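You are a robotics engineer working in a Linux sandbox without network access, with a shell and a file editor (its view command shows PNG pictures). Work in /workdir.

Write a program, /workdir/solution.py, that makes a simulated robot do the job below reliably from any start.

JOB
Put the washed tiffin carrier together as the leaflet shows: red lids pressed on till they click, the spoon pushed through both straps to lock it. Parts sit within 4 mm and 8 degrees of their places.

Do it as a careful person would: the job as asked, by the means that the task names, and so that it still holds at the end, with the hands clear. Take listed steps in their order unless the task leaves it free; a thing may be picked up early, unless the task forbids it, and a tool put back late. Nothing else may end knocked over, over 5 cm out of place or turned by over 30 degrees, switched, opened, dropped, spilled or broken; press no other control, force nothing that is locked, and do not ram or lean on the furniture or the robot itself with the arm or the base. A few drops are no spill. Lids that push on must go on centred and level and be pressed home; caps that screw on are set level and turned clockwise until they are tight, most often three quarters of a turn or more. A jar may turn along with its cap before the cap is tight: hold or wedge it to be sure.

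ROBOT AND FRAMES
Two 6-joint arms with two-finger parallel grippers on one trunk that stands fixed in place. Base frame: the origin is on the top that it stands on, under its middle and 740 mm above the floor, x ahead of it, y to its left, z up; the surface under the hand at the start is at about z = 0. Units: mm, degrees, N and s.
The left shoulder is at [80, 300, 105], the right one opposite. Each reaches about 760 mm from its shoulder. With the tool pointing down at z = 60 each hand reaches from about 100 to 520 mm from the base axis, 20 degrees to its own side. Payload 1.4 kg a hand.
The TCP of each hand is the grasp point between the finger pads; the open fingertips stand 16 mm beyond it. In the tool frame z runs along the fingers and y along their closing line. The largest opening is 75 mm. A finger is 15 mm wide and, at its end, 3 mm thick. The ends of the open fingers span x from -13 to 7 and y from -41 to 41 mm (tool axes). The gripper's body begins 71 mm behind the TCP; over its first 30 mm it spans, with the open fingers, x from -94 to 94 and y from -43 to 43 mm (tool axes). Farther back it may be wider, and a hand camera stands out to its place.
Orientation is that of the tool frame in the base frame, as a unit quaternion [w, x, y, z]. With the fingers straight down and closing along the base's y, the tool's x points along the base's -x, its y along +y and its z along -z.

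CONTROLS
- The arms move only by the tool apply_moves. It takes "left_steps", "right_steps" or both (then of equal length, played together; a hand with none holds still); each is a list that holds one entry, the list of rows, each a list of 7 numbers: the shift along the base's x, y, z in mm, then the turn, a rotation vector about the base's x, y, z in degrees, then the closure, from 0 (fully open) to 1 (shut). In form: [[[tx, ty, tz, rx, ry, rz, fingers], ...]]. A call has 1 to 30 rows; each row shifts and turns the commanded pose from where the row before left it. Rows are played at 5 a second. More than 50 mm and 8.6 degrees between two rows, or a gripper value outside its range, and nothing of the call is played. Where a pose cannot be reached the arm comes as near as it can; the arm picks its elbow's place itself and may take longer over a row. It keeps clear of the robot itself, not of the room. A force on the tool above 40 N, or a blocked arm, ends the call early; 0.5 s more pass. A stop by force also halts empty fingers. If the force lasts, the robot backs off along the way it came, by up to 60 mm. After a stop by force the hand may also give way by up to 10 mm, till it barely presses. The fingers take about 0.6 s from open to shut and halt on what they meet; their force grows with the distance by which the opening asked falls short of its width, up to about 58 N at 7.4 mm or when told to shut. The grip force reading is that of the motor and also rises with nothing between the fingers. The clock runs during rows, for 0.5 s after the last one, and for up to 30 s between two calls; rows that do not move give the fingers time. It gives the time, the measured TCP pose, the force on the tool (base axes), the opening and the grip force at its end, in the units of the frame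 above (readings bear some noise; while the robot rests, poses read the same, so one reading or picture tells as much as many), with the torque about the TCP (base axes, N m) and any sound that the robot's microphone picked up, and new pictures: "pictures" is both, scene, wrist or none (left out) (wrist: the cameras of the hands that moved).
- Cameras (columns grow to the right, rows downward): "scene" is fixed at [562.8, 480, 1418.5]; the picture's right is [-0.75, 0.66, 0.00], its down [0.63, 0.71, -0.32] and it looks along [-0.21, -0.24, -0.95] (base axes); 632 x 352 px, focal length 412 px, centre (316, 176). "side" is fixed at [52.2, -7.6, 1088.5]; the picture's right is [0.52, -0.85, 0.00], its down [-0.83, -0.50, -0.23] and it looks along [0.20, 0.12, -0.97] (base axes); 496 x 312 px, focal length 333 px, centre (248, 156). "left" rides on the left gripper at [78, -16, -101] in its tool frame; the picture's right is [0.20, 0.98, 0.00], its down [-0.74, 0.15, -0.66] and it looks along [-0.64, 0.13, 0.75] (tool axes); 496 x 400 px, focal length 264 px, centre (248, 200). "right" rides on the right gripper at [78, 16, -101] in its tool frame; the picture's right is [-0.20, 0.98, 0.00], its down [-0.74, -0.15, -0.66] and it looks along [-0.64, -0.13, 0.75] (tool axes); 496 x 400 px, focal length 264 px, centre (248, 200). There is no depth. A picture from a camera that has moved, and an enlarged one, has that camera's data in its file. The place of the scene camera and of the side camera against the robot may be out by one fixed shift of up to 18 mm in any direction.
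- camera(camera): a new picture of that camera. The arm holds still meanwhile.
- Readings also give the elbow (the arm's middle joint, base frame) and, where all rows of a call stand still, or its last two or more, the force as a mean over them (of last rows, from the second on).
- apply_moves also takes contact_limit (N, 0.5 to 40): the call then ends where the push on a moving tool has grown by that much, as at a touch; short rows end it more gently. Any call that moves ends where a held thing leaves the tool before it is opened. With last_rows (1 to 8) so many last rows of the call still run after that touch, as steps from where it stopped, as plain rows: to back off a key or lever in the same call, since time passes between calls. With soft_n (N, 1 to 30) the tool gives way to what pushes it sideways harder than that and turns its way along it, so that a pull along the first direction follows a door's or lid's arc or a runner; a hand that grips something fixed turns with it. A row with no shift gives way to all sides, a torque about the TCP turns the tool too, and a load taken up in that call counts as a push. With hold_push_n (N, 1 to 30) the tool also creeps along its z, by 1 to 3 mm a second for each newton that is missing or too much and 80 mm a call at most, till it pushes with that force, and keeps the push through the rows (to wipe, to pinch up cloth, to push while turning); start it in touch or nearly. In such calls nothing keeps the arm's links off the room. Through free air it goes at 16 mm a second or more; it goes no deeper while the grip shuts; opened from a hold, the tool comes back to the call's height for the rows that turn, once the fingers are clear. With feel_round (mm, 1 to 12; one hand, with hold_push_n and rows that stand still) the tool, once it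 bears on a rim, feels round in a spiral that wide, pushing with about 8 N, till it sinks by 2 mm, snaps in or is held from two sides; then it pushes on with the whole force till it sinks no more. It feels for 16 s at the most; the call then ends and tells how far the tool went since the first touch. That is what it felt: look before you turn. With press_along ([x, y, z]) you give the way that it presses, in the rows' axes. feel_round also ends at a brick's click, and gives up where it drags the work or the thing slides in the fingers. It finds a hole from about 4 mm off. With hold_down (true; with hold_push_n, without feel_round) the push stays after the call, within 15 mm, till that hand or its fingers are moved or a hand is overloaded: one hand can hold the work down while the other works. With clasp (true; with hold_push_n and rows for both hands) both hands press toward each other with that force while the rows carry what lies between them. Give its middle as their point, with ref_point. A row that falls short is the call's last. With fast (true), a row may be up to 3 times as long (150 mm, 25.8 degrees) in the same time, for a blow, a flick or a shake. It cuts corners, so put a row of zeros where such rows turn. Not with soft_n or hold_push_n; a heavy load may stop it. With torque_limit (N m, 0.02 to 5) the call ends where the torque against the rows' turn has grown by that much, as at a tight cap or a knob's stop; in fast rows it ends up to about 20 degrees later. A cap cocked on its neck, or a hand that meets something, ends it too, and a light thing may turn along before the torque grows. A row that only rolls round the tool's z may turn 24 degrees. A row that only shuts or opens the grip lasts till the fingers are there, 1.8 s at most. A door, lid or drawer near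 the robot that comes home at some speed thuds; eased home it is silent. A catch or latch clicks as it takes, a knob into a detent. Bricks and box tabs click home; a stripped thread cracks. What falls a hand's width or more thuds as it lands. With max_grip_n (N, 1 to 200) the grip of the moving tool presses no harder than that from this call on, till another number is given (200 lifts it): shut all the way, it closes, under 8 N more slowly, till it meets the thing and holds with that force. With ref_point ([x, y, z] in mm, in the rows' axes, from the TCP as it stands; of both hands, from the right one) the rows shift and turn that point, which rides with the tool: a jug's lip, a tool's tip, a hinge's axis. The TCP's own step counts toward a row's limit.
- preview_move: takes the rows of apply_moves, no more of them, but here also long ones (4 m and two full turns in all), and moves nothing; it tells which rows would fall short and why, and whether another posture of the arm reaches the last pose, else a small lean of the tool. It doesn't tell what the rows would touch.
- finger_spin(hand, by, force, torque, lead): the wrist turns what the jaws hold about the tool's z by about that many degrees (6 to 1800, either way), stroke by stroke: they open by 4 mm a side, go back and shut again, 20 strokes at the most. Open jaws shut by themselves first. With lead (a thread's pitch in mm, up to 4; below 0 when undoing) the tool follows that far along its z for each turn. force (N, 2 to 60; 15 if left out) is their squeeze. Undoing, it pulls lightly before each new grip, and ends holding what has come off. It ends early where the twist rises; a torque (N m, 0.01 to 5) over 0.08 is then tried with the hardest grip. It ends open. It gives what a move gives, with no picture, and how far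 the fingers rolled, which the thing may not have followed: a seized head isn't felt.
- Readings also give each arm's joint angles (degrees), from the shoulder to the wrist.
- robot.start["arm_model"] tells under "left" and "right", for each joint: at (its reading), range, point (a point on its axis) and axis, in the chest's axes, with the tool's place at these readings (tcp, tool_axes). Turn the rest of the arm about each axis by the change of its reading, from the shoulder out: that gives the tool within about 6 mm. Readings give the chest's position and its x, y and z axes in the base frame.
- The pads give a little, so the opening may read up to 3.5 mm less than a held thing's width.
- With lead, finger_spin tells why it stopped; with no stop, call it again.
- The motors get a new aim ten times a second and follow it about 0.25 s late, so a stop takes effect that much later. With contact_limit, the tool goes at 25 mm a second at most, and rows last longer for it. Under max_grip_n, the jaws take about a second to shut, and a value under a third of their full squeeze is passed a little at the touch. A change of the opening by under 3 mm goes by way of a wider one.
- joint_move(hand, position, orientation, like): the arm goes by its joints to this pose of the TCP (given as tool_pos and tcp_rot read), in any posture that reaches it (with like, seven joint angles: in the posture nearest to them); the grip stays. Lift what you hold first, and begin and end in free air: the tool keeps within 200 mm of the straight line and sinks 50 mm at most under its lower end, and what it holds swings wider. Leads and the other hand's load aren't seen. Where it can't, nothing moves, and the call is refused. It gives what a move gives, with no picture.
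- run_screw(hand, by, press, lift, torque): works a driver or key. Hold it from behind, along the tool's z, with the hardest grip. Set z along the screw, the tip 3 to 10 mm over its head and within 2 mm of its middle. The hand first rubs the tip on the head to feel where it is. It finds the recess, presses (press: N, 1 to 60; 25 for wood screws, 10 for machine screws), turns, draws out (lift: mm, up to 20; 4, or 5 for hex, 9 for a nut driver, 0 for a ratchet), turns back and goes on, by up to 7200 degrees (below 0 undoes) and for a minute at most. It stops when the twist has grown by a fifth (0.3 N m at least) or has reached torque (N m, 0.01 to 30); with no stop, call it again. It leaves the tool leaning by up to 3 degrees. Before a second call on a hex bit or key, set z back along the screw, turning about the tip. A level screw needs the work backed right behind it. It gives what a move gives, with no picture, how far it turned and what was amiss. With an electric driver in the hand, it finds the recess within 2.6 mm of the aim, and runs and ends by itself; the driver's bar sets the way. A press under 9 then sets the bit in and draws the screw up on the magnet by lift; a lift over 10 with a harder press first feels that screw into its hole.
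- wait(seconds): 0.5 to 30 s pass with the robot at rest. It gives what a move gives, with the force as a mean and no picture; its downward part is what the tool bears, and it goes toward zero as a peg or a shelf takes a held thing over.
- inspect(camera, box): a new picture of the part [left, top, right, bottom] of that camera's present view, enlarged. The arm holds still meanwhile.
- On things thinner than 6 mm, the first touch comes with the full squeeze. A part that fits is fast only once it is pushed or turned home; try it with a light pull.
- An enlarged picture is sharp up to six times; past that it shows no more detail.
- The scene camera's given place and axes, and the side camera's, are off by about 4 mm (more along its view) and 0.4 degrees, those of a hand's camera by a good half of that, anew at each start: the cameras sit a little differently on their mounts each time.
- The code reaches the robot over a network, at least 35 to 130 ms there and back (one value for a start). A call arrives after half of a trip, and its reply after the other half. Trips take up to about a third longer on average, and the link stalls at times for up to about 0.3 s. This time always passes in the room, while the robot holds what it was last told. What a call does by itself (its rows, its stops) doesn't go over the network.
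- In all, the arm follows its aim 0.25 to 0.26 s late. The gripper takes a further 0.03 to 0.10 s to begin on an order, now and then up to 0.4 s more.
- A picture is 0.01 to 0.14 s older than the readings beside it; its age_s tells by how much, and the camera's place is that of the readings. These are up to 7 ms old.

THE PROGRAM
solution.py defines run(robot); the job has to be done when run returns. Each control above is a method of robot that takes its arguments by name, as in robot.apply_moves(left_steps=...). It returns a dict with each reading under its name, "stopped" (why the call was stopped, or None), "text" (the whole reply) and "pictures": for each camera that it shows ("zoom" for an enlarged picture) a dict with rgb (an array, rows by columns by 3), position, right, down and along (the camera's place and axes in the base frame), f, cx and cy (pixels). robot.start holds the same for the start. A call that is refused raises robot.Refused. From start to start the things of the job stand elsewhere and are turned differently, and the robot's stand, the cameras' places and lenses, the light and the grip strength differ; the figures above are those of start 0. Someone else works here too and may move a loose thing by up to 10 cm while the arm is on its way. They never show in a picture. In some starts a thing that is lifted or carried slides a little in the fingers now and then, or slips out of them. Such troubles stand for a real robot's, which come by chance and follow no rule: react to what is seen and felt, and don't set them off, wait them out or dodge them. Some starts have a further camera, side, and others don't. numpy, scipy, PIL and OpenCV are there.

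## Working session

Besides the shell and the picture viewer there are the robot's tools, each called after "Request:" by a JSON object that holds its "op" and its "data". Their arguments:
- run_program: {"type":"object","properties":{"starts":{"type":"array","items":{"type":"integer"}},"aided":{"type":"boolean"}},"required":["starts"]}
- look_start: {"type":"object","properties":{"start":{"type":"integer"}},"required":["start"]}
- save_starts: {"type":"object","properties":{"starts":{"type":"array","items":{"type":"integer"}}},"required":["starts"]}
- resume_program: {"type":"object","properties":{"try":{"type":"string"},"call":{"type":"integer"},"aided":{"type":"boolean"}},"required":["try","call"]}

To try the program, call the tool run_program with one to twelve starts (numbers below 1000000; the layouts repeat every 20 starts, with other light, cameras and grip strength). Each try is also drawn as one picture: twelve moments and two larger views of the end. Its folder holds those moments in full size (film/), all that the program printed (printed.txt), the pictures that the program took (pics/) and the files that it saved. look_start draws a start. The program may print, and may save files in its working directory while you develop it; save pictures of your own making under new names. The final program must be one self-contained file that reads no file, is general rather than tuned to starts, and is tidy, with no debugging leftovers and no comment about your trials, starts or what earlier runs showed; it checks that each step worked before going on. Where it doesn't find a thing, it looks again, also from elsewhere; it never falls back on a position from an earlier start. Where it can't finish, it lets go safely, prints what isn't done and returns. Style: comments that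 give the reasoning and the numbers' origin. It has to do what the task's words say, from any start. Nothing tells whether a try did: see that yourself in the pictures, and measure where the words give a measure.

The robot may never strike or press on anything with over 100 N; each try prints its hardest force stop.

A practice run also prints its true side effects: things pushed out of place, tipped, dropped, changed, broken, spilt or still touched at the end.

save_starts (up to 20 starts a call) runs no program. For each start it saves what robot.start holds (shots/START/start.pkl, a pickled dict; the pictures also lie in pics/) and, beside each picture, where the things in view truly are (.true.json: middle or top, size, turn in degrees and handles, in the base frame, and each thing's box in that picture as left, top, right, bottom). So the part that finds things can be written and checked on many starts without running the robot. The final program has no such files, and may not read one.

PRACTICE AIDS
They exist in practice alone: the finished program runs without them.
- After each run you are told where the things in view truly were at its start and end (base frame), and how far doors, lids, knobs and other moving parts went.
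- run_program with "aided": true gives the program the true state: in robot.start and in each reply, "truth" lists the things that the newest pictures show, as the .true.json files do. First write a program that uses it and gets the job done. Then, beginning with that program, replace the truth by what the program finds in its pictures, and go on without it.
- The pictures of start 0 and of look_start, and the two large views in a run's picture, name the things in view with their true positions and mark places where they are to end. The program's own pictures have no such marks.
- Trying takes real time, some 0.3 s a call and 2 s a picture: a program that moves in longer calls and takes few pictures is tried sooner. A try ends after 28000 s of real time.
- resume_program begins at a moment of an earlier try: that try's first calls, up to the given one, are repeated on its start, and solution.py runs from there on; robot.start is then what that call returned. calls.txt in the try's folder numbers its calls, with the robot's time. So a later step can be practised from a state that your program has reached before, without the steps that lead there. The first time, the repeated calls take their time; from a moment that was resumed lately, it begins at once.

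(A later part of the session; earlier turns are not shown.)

```bash
cd /workdir && ls && wc -l src/*.py && cat e9.py && cat build.sh
```

```text
__pycache__
an.py
batch.py
build.sh
cal1.py
cal2.py
cal3.py
e1.py
e10.py
e2.py
e3.py
e4.py
e5.py
e6.py
e7.py
e8.py
e9.py
ed.py
explib.py
feas.py
gl.py
k0.py
kin.py
lg.sh
meas.py
mont.py
pics
runs
shots
solution.py
src
start0
sv.py
tmp
vs.py
vt.py
   160 src/a_geometry.py
   200 src/b_shapes0.py
   206 src/b_shapes1.py
   231 src/c_vision.py
   100 src/d_kinds.py
    72 src/d_overview.py
   180 src/d_planning0.py
   169 src/d_tracking.py
    79 src/e_arm.py
   264 src/f_cell.py
   211 src/g_finding.py
   284 src/h_handling.py
    89 src/i_job.py
    78 src/z_debug.py
  2323 total
def run(robot):
    cell = Job(Spy(robot))
    try: cell.assemble()
    except Exception: say(traceback.format_exc()); print(traceback.format_exc()[-300:])
#!/bin/bash
# build.sh [experiment.py] : development build; build.sh final : the final program
cd /workdir
if [ "$1" = final ]; then cat src/[a-y]_*.py > solution.py; else cat src/[a-z]_*.py $1 > solution.py; fi
python3 -m py_compile solution.py && wc -l solution.py
```

```bash
cd /workdir && cat src/a_geometry.py src/b_shapes0.py src/b_shapes1.py
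```

```text
import copy
import functools
import itertools

import cv2
import numpy as np
from scipy.spatial import ConvexHull
from scipy.spatial.transform import Rotation

# ======================================================================================
# Poses (4 x 4 matrices) and the arms' kinematics
# ======================================================================================


def rotation(vector):
    return Rotation.from_rotvec(np.radians(vector)).as_matrix()


def rotation_vector(matrix):
    return np.degrees(Rotation.from_matrix(matrix[..., :3, :3]).as_rotvec())


def pose(place=(0, 0, 0), turn=(0, 0, 0)):
    """A pose from a place and a rotation vector (or a rotation matrix)."""
    result = np.eye(4)
    result[:3, :3] = turn if np.ndim(turn) == 2 else rotation(turn)
    result[:3, 3] = place
    return result


def upright(x, y, z, yaw=0.0):
    return pose((x, y, z), (0, 0, yaw))


def shifted(frame, shift):
    """The pose moved along the axes of the frame that it is given in."""
    result = frame.copy()
    result[..., :3, 3] += shift
    return result


def nudged(frame, step):
    """The pose after a small step (shift, rotation vector) in its own axes."""
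    return frame @ pose(step[:3], step[3:])


def step_between(a, b):
    """The step that nudges pose a into pose b."""
    relative = inverse(a) @ b
    return np.concatenate([relative[:3, 3], rotation_vector(relative)])


def inverse(frame):
    return np.linalg.inv(frame)


def carry(frame, points):
    """Points given in the axes of a pose (or of a stack of poses), in the outer axes."""
    points = np.asarray(points, float)
    if frame.ndim == 2:
        return points @ frame[:3, :3].T + frame[:3, 3]
    return points @ np.swapaxes(frame[..., :3, :3], -1, -2) + frame[..., None, :3, 3]


def yaw_of(frame):
    return np.degrees(np.arctan2(frame[1, 0], frame[0, 0]))


def lean_of(frame):
    return np.degrees(np.arccos(np.clip(frame[2, 2], -1, 1)))


def wrapped(angle, period=360.0):
    return (angle + period / 2) % period - period / 2


def unit(vectors):
    vectors = np.asarray(vectors, float)
    return vectors / (np.linalg.norm(vectors, axis=-1, keepdims=True) + 1e-12)


def norm(vectors):
    return np.sqrt(np.einsum("...i,...i", vectors, vectors))


SIDE = {"left": 1, "right": -1}
# The arm's measures, read off robot.start["arm_model"] (mm and degrees).
SHOULDER_OFFSET, UPPER_ARM, FOREARM, WRIST_LINK = 20.0, 264.0, 252.2, 74.0
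ELBOW_STRAIGHT = 13.76  # the elbow's reading when upper arm and forearm are in line
TCP_FROM_WRIST = np.array([44.1, 0.0, 166.3])  # in the tool's axes, from where joints 5 and 6 cross
JOINT_LOW = np.array([-148, -88, ELBOW_STRAIGHT + 8, -88, 2, -118.0])
JOINT_HIGH = np.array([173, 118, 175, 88, 178, 118.0])
UP = np.array([0.0, 0.0, 1.0])


def arm_foot(side):
    """The point of joint 1's axis at the shoulder's height."""
    return np.array([60.0, 300.0 * side, 105.0])


def arm_points(side, joints):
    """Shoulder, elbow, joint 4, wrist centre and the tool's pose for joint angles (or a stack)."""
    q = np.radians(np.moveaxis(np.asarray(joints, float), -1, 0))[..., None]
    out = np.cos(q[0]) * [1, 0, 0] + np.sin(-side * q[0]) * [0, 1, 0]
    across = np.cross(UP, out)

    def pitched(angle):
        return np.sin(angle) * out + np.cos(angle) * UP

    link, swing, roll = pitched(q[1] + q[2] + q[3]), side * (q[4] - np.pi / 2), -side * q[5]
    shoulder = arm_foot(side) + SHOULDER_OFFSET * out
    elbow = shoulder + UPPER_ARM * pitched(q[1])
    knuckle = elbow + FOREARM * pitched(q[1] + q[2] - np.radians(ELBOW_STRAIGHT))
    wrist = knuckle + WRIST_LINK * link
    z = np.cos(swing) * link + np.sin(swing) * across
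    unrolled = np.cross(across, link)
    x = np.cos(roll) * unrolled + np.sin(roll) * np.cross(z, unrolled)
    tool = np.zeros(z.shape[:-1] + (4, 4))
    tool[..., :3, :3] = np.stack([x, np.cross(z, x), z], axis=-1)
    tool[..., :3, 3] = wrist + tool[..., :3, :3] @ TCP_FROM_WRIST
    tool[..., 3, 3] = 1
    return shoulder, elbow, knuckle, wrist, tool


def tool_pose(side, joints):
    return arm_points(side, joints)[4]


def joints_for(side, tool):
    """The elbow-up joint angles for a tool pose (or a stack); NaN where it is too far."""
    wrist = tool[..., :3, 3] - tool[..., :3, :3] @ TCP_FROM_WRIST - arm_foot(side)
    out = unit(wrist * [1, 1, 0])
    across = np.cross(UP, out)
    x, z = tool[..., :3, 0], tool[..., :3, 2]
    swing = np.arcsin(np.clip((z * across).sum(-1), -1, 1))
    pitch = np.arctan2((z * out).sum(-1), z[..., 2]) % (2 * np.pi)
    reach = (wrist * out).sum(-1) - SHOULDER_OFFSET - WRIST_LINK * np.sin(pitch)
    rise = wrist[..., 2] - WRIST_LINK * np.cos(pitch)
    cosine = (reach ** 2 + rise ** 2 - UPPER_ARM ** 2 - FOREARM ** 2) / (2 * UPPER_ARM * FOREARM)
    bend = np.where(np.abs(cosine) <= 1, np.arccos(np.clip(cosine, -1, 1)), np.nan)
    q2 = np.arctan2(reach, rise) - np.arctan2(FOREARM * np.sin(bend), UPPER_ARM + FOREARM * np.cos(bend))
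    q3 = bend + np.radians(ELBOW_STRAIGHT)
    unrolled = np.cross(across, np.sin(pitch)[..., None] * out + np.cos(pitch)[..., None] * UP)
    roll = np.arctan2((x * np.cross(z, unrolled)).sum(-1), (x * unrolled).sum(-1))
    heading = np.arctan2(out[..., 1], out[..., 0])
    return np.degrees(np.stack([-side * heading, q2, q3, pitch - q2 - q3, np.pi / 2 + side * swing, -side * roll], -1))


def joint_room(joints):
    """Degrees left to the nearest joint limit; below zero where a pose is out of reach."""
    return np.nan_to_num(np.minimum(joints - JOINT_LOW, JOINT_HIGH - joints).min(axis=-1), nan=-99)


def hand_turn(heading, tilt):
    """The tool's pose at the origin with a level closing line.

    `heading` is the compass direction from the camera to the fingers; a positive `tilt` points the
    fingers that way, which lowers the camera.
    """
    return pose(turn=rotation((0, 0, heading)) @ rotation((0, 180 - tilt, 0)))

# ======================================================================================
# Solids and shapes: what hides things, what a hand may bump into, which edges a part shows
# ======================================================================================


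def corners(xs, ys, zs):
    return np.array(list(itertools.product(xs, ys, zs)), float)


def bounds_of(points, margin=0.0):
    return np.array([points.min(axis=0) - margin, points.max(axis=0) + margin])


def segment_gap(points, a, b):
    """Distance from points to the line from a to b."""
    share = ((points - a) * (b - a)).sum(-1) / (((b - a) ** 2).sum(-1) + 1e-9)
    return norm(points - a - np.clip(share, 0, 1)[..., None] * (b - a))


class Tube:
    """A thin upright wall, closed below if it has a floor and above if it has a roof."""

    def __init__(self, radius, low, high, floor=False, roof=False, at=(0, 0)):
        self.radius, self.low, self.high, self.at = radius, low, high, np.array([*at, 0.0])
        self.levels = [level for level, closed in ((low, floor), (high, roof)) if closed]
        self.bounds = np.array([[-radius, -radius, low], [radius, radius, high]]) + self.at

    def distance(self, points):
        out, z = np.hypot(points[:, 0] - self.at[0], points[:, 1] - self.at[1]) - self.radius, points[:, 2]
        gap = np.hypot(out, z - np.clip(z, self.low, self.high))
        for level in self.levels:
            gap = np.minimum(gap, np.hypot(np.maximum(out, 0), z - level))
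        return gap

    def hides(self, points, eye):
        start = points - self.at
        ray = unit(eye - points)
        a = (ray[:, :2] ** 2).sum(1) + 1e-9
        b = (start[:, :2] * ray[:, :2]).sum(1)
        square = b * b - a * ((start[:, :2] ** 2).sum(1) - self.radius ** 2)
        hidden = np.zeros(len(points), bool)
        length = norm(eye - points)
        for sign in (-1, 1):
            reach = (-b + sign * np.sqrt(np.maximum(square, 0))) / a
            level = start[:, 2] + reach * ray[:, 2]
            hidden |= (square > 0) & (reach > 0.3) & (reach < length) & (level > self.low) & (level < self.high)
        for level in self.levels:
            reach = (level - start[:, 2]) / np.where(np.abs(ray[:, 2]) < 1e-6, 1e-6, ray[:, 2])
            spot = start[:, :2] + reach[:, None] * ray[:, :2]
            hidden |= (reach > 0.3) & (reach < length) & (norm(spot) < self.radius)
        return hidden


class Hull:
    """The convex solid round some corner points, grown by a margin."""

    def __init__(self, points, margin=0.0):
        planes = np.unique(ConvexHull(points).equations.round(6), axis=0)
        self.normals, self.offsets = planes[:, :3], planes[:, 3] - margin
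        self.bounds = bounds_of(np.asarray(points, float), margin)

    def distance(self, points):
        """Below zero inside. Outside, the farthest face and the bounds each give a safe estimate."""
        faces = (self.normals @ points.T + self.offsets[:, None]).max(axis=0)
        return np.where(faces > 0, np.maximum(faces, norm(points - np.clip(points, *self.bounds))), faces)

    def hides(self, points, eye):
        near = points @ self.normals.T + self.offsets
        far = eye @ self.normals.T + self.offsets
        share = near / np.where(np.abs(near - far) < 1e-9, 1e-9, near - far)
        enter = np.where(near > far, share, -np.inf).max(axis=1)
        leave = np.where(near <= far, share, np.inf).min(axis=1)
        return np.maximum(enter, 0) < np.minimum(leave, 1)


class Rod:
    """A round bar with rounded ends."""

    def __init__(self, a, b, radius):
        self.a, self.b, self.radius = np.array(a, float), np.array(b, float), radius
        self.bounds = bounds_of(np.array([self.a, self.b]), radius)

    def distance(self, points):
        return segment_gap(points, self.a, self.b) - self.radius

    def hides(self, points, eye):
        ray, axis, start = unit(eye - points), self.b - self.a, points - self.a
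        square = axis - ray * (ray @ axis)[:, None]  # the part of the axis that lies across the ray
        share = np.clip((start * square).sum(1) / ((square ** 2).sum(1) + 1e-9), 0, 1)
        return segment_gap(self.a + share[:, None] * axis, points + 0.1 * self.radius * ray, eye) < self.radius


class Placed:
    """A solid that stands at a pose."""

    def __init__(self, solid, frame):
        self.inner, self.frame, self.back = solid, frame, inverse(frame)
        self.bounds = bounds_of(carry(frame, corners(*solid.bounds.T)))

    def distance(self, points):
        return self.inner.distance(carry(self.back, points))

    def hides(self, points, eye):
        return self.inner.hides(carry(self.back, points), carry(self.back, eye))


class Shape:
    """Edge points with their tangents and labels, and the solids of a part, in its own axes."""

    def __init__(self, *solids):
        self.points, self.tangents = np.zeros((0, 3)), np.zeros((0, 3))
        self.labels = np.zeros(0, "U8")
        self.solids, self.flanks = list(solids), []

    def _add(self, points, tangents, label):
        self.points = np.vstack([self.points, points])
        self.tangents = np.vstack([self.tangents, tangents])
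        self.labels = np.append(self.labels, [label] * len(points))
        return self

    def circle(self, radius, z, label, at=(0, 0), spacing=3.0):
        angle = np.linspace(0, 2 * np.pi, int(2 * np.pi * radius / spacing), endpoint=False)
        ring = np.stack([np.cos(angle), np.sin(angle), 0 * angle], axis=1)
        return self._add(ring * radius + [*at, z], np.cross(UP, ring), label)

    def line(self, *ends, label, spacing=3.0):
        for a, b in zip(np.array(ends, float), np.array(ends[1:], float)):
            count = max(1, round(norm(b - a) / spacing))
            share = (np.arange(count)[:, None] + 0.5) / count
            self._add(a + share * (b - a), np.tile(unit(b - a), (count, 1)), label)
        return self

    def block(self, xs, ys, zs, label, spacing=3.0, shortest=4.0):
        """A box with those of its edges that are long enough to be seen as lines."""
        for a, b in itertools.combinations(corners(xs, ys, zs), 2):
            if (a != b).sum() == 1 and norm(b - a) >= shortest:
                self.line(a, b, label=label, spacing=spacing)
        return self.box(xs, ys, zs)

    def box(self, xs, ys, zs):
        """A solid box, a trifle small so that it doesn't hide the edges that lie on it."""
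        return self.solid(Hull(corners(xs, ys, zs), -0.15))

    def flank(self, a, b, radius, label, spacing=3.0):
        """The two outlines of a round bar from a to b; where they lie depends on the eye."""
        self.flanks.append((np.array(a, float), np.array(b, float), radius, label, spacing))
        return self

    def solid(self, *solids):
        self.solids += solids
        return self

    def include(self, other, frame=np.eye(4)):
        """Take in the edges and solids of another shape that stands at this pose."""
        self.points = np.vstack([self.points, carry(frame, other.points)])
        self.tangents = np.vstack([self.tangents, other.tangents @ frame[:3, :3].T])
        self.labels = np.append(self.labels, other.labels)
        self.flanks += [(carry(frame, a), carry(frame, b), *rest) for a, b, *rest in other.flanks]
        return self.solid(Placed(other, frame)) if other.solids else self

    def bounds(self):
        return bounds_of(np.vstack([solid.bounds for solid in self.solids]))

    def distance(self, points):
        return functools.reduce(np.minimum, (solid.distance(points) for solid in self.solids))

    def hides(self, points, eye):
        hidden = np.zeros(len(points), bool)
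        for solid in self.solids:
            hidden[~hidden] = solid.hides(points[~hidden], eye)
        return hidden

    def edges_seen_from(self, eye):
        seen = Shape()._add(self.points, self.tangents, "")
        seen.labels = self.labels
        for a, b, radius, label, spacing in self.flanks:
            axis = unit(b - a)
            toward = (eye - a) - axis * ((eye - a) @ axis)
            share = radius / max(norm(toward), 1.01 * radius)
            for side in (-1, 1):
                out = radius * (share * unit(toward) + side * np.sqrt(1 - share ** 2) * np.cross(axis, unit(toward)))
                seen.line(a + out, b + out, label=label, spacing=spacing)
        keep = ~self.hides(seen.points, eye)
        return seen.points[keep], seen.tangents[keep], seen.labels[keep]


def balls_round(solid, slack):
    """Balls (x, y, z, radius) that cover a solid and stand out of it by about `slack`."""
    axes = [np.linspace(low, high, int((high - low) / slack * 1.5) + 2) for low, high in solid.bounds.T]
    grid = np.stack(np.meshgrid(*axes), axis=-1).reshape(-1, 3)
    depth = -solid.distance(grid)
    order = np.argsort(-depth)[:(depth > -slack / 3).sum()]
    grid, depth, balls = grid[order], depth[order], []
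    while len(grid):
        balls.append([*grid[0], depth[0] + slack])
        left = norm(grid - grid[0]) > depth[0] + 1.4 * slack
        grid, depth = grid[left], depth[left]
    return np.array(balls)

# ======================================================================================
# The parts, the room and the hand. All measures are in mm and were taken from close-up
# pictures. A part's origin is the middle of its foot, and its x runs along the strap line.
# ======================================================================================

BOTH = (-1, 1)
STRAP_IN, STRAP_OUT, STRAP_TOP = 65.3, 68.0, 184.0
WINDOW_LOW, WINDOW_HIGH = 167.0, 173.0
TIN_RADIUS, TIN_INSIDE = 60.0, 57.4
TIN_FOOT, TIN_FLOOR = 5.0, 4.0  # the narrow foot that nests in the tier below; the floor's level
WELL_TIN, DEEP_TIN = 48.0, 57.0  # heights
WELL = 29.5  # the two wells lie this far to either side of the strap line
POT_HEIGHT, POT_LID_HEIGHT, POT_LID_SKIRT = 30.0, 10.5, 7.0
DIVIDER_HEIGHT = 28.0
TRAY_FLOOR, TRAY_RIM, SPOON_REST = 4.0, 10.0, 10.0


def frame_shape():
    shape = Shape(Tube(59.9, 0, 7.5), Tube(58.6, 3.8, 7.5, floor=True))
    shape.circle(60.3, 7.7, "ring").circle(58.3, 7.7, "ring").circle(60.3, 0, "ring")
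    for end in BOTH:
        xs = (end * STRAP_IN, end * STRAP_OUT)
        for x in xs:
            shape.line((x, -10, 4), (x, -10, 176), (x, -5, STRAP_TOP), (x, 5, STRAP_TOP), (x, 10, 176), (x, 10, 4),
                       label="strap")
            shape.line(*[(x, y, z) for y, z in ((-6, WINDOW_LOW), (6, WINDOW_LOW), (6, WINDOW_HIGH),
                                                (-6, WINDOW_HIGH), (-6, WINDOW_LOW))], label="window", spacing=1.5)
        for side in BOTH:
            shape.line((end * 60, side * 10, 4), (end * STRAP_OUT, side * 10, 4), label="foot", spacing=1.5)
        shape.box(xs, (-10, 10), (0, WINDOW_LOW)).box(xs, (-10, -6), (166, 174)).box(xs, (6, 10), (166, 174))
        tip = np.vstack([corners(xs, (-10, 10), (WINDOW_HIGH, 176)), corners(xs, (-5, 5), [STRAP_TOP])])
        shape.solid(Hull(tip, -0.15))
    return shape


def tin_shape(height):
    """A tin with a pair of prongs on either side, which ride down the straps."""
    shape = Shape(Tube(TIN_RADIUS - 0.4, TIN_FOOT + 0.2, height - 0.15, floor=False),
                  Tube(TIN_INSIDE + 0.3, TIN_FLOOR - 0.5, height - 0.15, floor=True))
    shape.circle(TIN_RADIUS, height, "rim").circle(TIN_INSIDE, height, "rim")
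    shape.circle(55.2, 2.5, "floor", spacing=6).circle(TIN_RADIUS, TIN_FOOT, "wall", spacing=6)
    shape.flank((0, 0, TIN_FOOT + 1), (0, 0, height - 1), TIN_RADIUS, "wall")
    for end, side in itertools.product(BOTH, BOTH):
        shape.block((end * 58.7, end * 73), (side * 12.3, side * 14.7), (height - 14, height - 6), "prong", 2)
    return shape


def well_tin_shape():
    shape = tin_shape(WELL_TIN)
    for side in BOTH:
        shape.circle(24.7, 5.5, "inner", (0, side * WELL), 4).circle(26.5, 5.5, "inner", (0, side * WELL), 4)
    return shape


def deep_tin_shape():
    shape = tin_shape(DEEP_TIN)
    for yaw, mouth in ((0, 45), (90, 39.5), (180, 45), (270, 39.5)):
        groove = Shape()
        for side in BOTH:
            groove.block((mouth, 57), (side * 2.2, side * 4.2), (TIN_FLOOR, 30), "inner")
        shape.include(groove, upright(0, 0, 0, yaw))
    return shape


def pot_shape():
    shape = Shape(Tube(22.1, 1.7, POT_HEIGHT - 0.2, floor=True))
    shape.circle(22.5, POT_HEIGHT, "rim", spacing=2).circle(21.3, POT_HEIGHT, "rim", spacing=2)
    return shape.circle(22.5, 1.5, "wall").flank((0, 0, 2), (0, 0, POT_HEIGHT - 1), 22.5, "wall", 2)


def pot_lid_shape():
    shape = Shape(Tube(25.6, 0.1, POT_LID_HEIGHT - 0.2, roof=True))
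    shape.circle(26, POT_LID_HEIGHT, "rim", spacing=2).circle(26, 0, "rim", spacing=2)
    return shape.flank((0, 0, 1), (0, 0, POT_LID_HEIGHT - 1), 26, "wall", 2)


def lid_shape(radius, low, high, knob, knob_low, knob_high, top):
    """A disc with a knob, whose upright side runs from knob_low to knob_high."""
    shape = Shape(Tube(radius - 0.3, low + 0.1, high - 0.2, roof=True), Tube(knob - 0.3, high, knob_high - 0.1, roof=True),
                  Tube(knob - 1.6, high, top - 0.1, roof=True))
    shape.circle(radius, high, "rim").circle(radius, low, "rim")
    shape.circle(knob, knob_low, "knob", spacing=1.5).circle(knob, knob_high, "knob", spacing=1.5)
    return shape.flank((0, 0, knob_low), (0, 0, knob_high), knob, "knob", 1.5)


def divider_shape(length, notch_up):
    half, top = length / 2, DIVIDER_HEIGHT
    open_edge, shut_edge = (top, 0) if notch_up else (0, top)
    outline = [(-half, shut_edge), (half, shut_edge), (half, open_edge), (2.1, open_edge), (2.1, top / 2),
               (-2.1, top / 2), (-2.1, open_edge), (-half, open_edge), (-half, shut_edge)]
    shape = Shape().box((-half, half), (-1.5, 1.5), (shut_edge, top / 2))
    for side in BOTH:
        shape.line(*[(x, side * 1.5, z) for x, z in outline], label="rim", spacing=2)
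        shape.box((side * 2.1, side * half), (-1.5, 1.5), (0, top))
    return shape


def handle_shape():
    shape = Shape(Placed(Tube(7.7, -49, 49, floor=True, roof=True), pose((0, 0, 48), (0, 90, 0))))
    shape.flank((-49, 0, 48), (49, 0, 48), 8, "bar").block((-75.5, 75.5), (-16, 16), (0, 4), "plate", shortest=5)
    for end in BOTH:
        slot = [(63.7, -11.3), (70, -11.3), (70, 11.3), (63.7, 11.3), (63.7, -11.3)]
        shape.line(*[(end * x, y, 4) for x, y in slot], label="slot", spacing=2)
        shape.include(Shape().circle(8, 0, "bar", spacing=2), pose((end * 49, 0, 48), (0, 90, 0)))
        for side in BOTH:
            leg = [(end * 50, side * 13, 4), (end * 50, side * 13, 19), (end * 44, side * 2, 44)]
            for a, b in zip(leg, leg[1:]):
                shape.flank(a, b, 2, "leg", 5).solid(Rod(a, b, 1.6))
    return shape


SPOON_TIP, SPOON_BOWL = -100.5, 80.5


def spoon_shape():
    """The spoon's x runs from its tip to its bowl, and z = 0 is the underside of its shaft."""
    shape, edge = Shape(), [(SPOON_TIP, 0), (SPOON_TIP, 2), (-96.5, 4.5), (15, 4.5), (61, 3)]
    for side, z in itertools.product(BOTH, (0, 3)):
        shape.line(*[(x, side * y, z) for x, y in edge], label="shaft", spacing=3)
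    shape.solid(Hull([(x, side * y, z) for x, y in edge for side in BOTH for z in (0, 3)], -0.15))
    angle = np.linspace(0, 2 * np.pi, 37)
    ring = np.stack([SPOON_BOWL + 20 * np.cos(angle), 13.5 * np.sin(angle), 0 * angle], axis=1)
    return shape.line(*ring, label="bowl").solid(Hull(np.vstack([ring[::3], ring[::3] * (1, 0.5, 1) + 3 * UP,
                                                                 ring[::3] * (1, 0.5, 1) - 3 * UP]), -0.5))


def finger_shape(side):
    """One finger, with y = 0 at its pad: a flat fin that is straight on the camera's side."""
    sections = [(16, -5, 3), (-14, -34, 8), (-37, -62, 17.5), (-44, -94, 20.5), (-56, -94, 25.5), (-72, -94, 25.5)]
    rings = [corners((7, far), (0, side * thickness), [z]) for z, far, thickness in sections]
    return Shape(*[Hull(np.vstack(rings[a:b])) for a, b in ((0, 2), (1, 3), (2, 6))])


def finger_edges(opening, side):
    """What a hand's own camera sees of its fingers; the two differ a little at their roots."""
    shape = Shape()
    outer = {-1: [(6, 25.3, -55.9), (6.1, 25.2, -64)], 1: [(5.6, 23.6, -50.8), (4.6, 24.6, -71)]}
    inner = [(5, 0, 12.9), (-5.1, 0, 12.8), (-20, 0.2, -4), (-36.7, 1.4, -22), (-49.4, 2.3, -36)]
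    for finger in BOTH:
        for edge in ([(6, 0, 12.9), (6, 2.7, 12.9), (6.2, 7.5, -14.1)] + outer[finger], inner):
            shape.line(*[(x, side * finger * (opening / 2 + y), z) for x, y, z in edge], label="finger")
    return shape


def camera_mount(side):
    """The hand camera's pose in the tool's axes, as the robot's description gives it."""
    axes = [[0.2031 * side, -0.7384, -0.6431], [0.9792, 0.1534 * side, 0.133 * side], [0, -0.6567, 0.7542]]
    return pose((78, -16.3 * side, -101), Rotation.from_matrix(axes).as_matrix())


RAIL = Hull(corners((-94, 12), (-43, 43), (-86, -66)))


def palm_shape(side):
    """The rail, the motors and the camera on its stalk."""
    camera = (84, -16 * side, -110)
    shape = Shape(RAIL).box((-94, -73), (-30, 30), (-100, -82))
    return shape.solid(Rod((-44, 0, -110), (-44, 0, -166), 35), Rod((-20, 0, -114), camera, 6), Rod(camera, camera, 17))


def holder_shape():
    """The two cheeks between which a divider stands."""
    return Shape().box((-20, 20), (1.8, 6), (0, 11)).box((-20, 20), (-6, -1.8), (0, 11))


def rests_shape():
    """The two blocks on which the spoon lies, in the spoon's axes."""
    return Shape().box((-63, -57), (-15, 15), (-SPOON_REST, 0)).box((52, 58), (-15, 15), (-SPOON_REST, 0))


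def tray_shape(x, y):
    """A tray that reaches this far from its middle; its corners are rounded."""
    shape = Shape().box((-x, x), (-y, y), (0, TRAY_FLOOR))
    for side in BOTH:
        for inward in (0, 3):
            shape.line(*corners([side * (x - inward)], (20 - y, y - 20), [TRAY_RIM]), label="rim", spacing=10)
            shape.line(*corners((20 - x, x - 20), [side * (y - inward)], [TRAY_RIM]), label="rim", spacing=10)
        shape.box((side * (x - 4), side * x), (-y, y), (0, TRAY_RIM)).box((-x, x), (side * (y - 4), side * y), (0, TRAY_RIM))
    return shape


# The work corner, from the middle of the leaflet's foot: the leaflet (A3, leaning back by 25
# degrees), the three walls, and the point midway between the two trays. The corner is told from
# the trays, so the side walls are taken 10 mm nearer than they are.
LEAFLET = np.array([(0, -210, 0), (0, 210, 0), (125, 210, 268), (125, -210, 268)], float)
WALL_AHEAD, WALL_ASIDE = 200.0, 590.0
BETWEEN_TRAYS = np.array([-180.0, -10.0, 0.0])


def room_shape():
    far = 2000
    shape = Shape(Hull(np.vstack([LEAFLET, LEAFLET * (1, 1, 0) + (10, 0, 0)]), -0.15))
    shape.box((-far, far), (-far, far), (-100, 0)).box((WALL_AHEAD, far), (-far, far), (0, far))
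    for side in BOTH:
        shape.box((-far, far), (side * WALL_ASIDE, side * far), (0, far))
    return shape


def stand_solids():
    """The robot's camera pole, which leans back, and the arms' feet, in the base frame."""
    solids = [Tube(52, 0, 40, roof=True), Rod((0, 0, 0), (0, 0, 100), 40), Rod((0, 0, 60), (-110, 0, 540), 28)]
    for side in BOTH:
        solids += [Hull(corners((24, 96), (side * 200, side * 400), (0, 20))),
                   Tube(45, 0, 60, roof=True, at=(60, side * 300))]
    return solids
```

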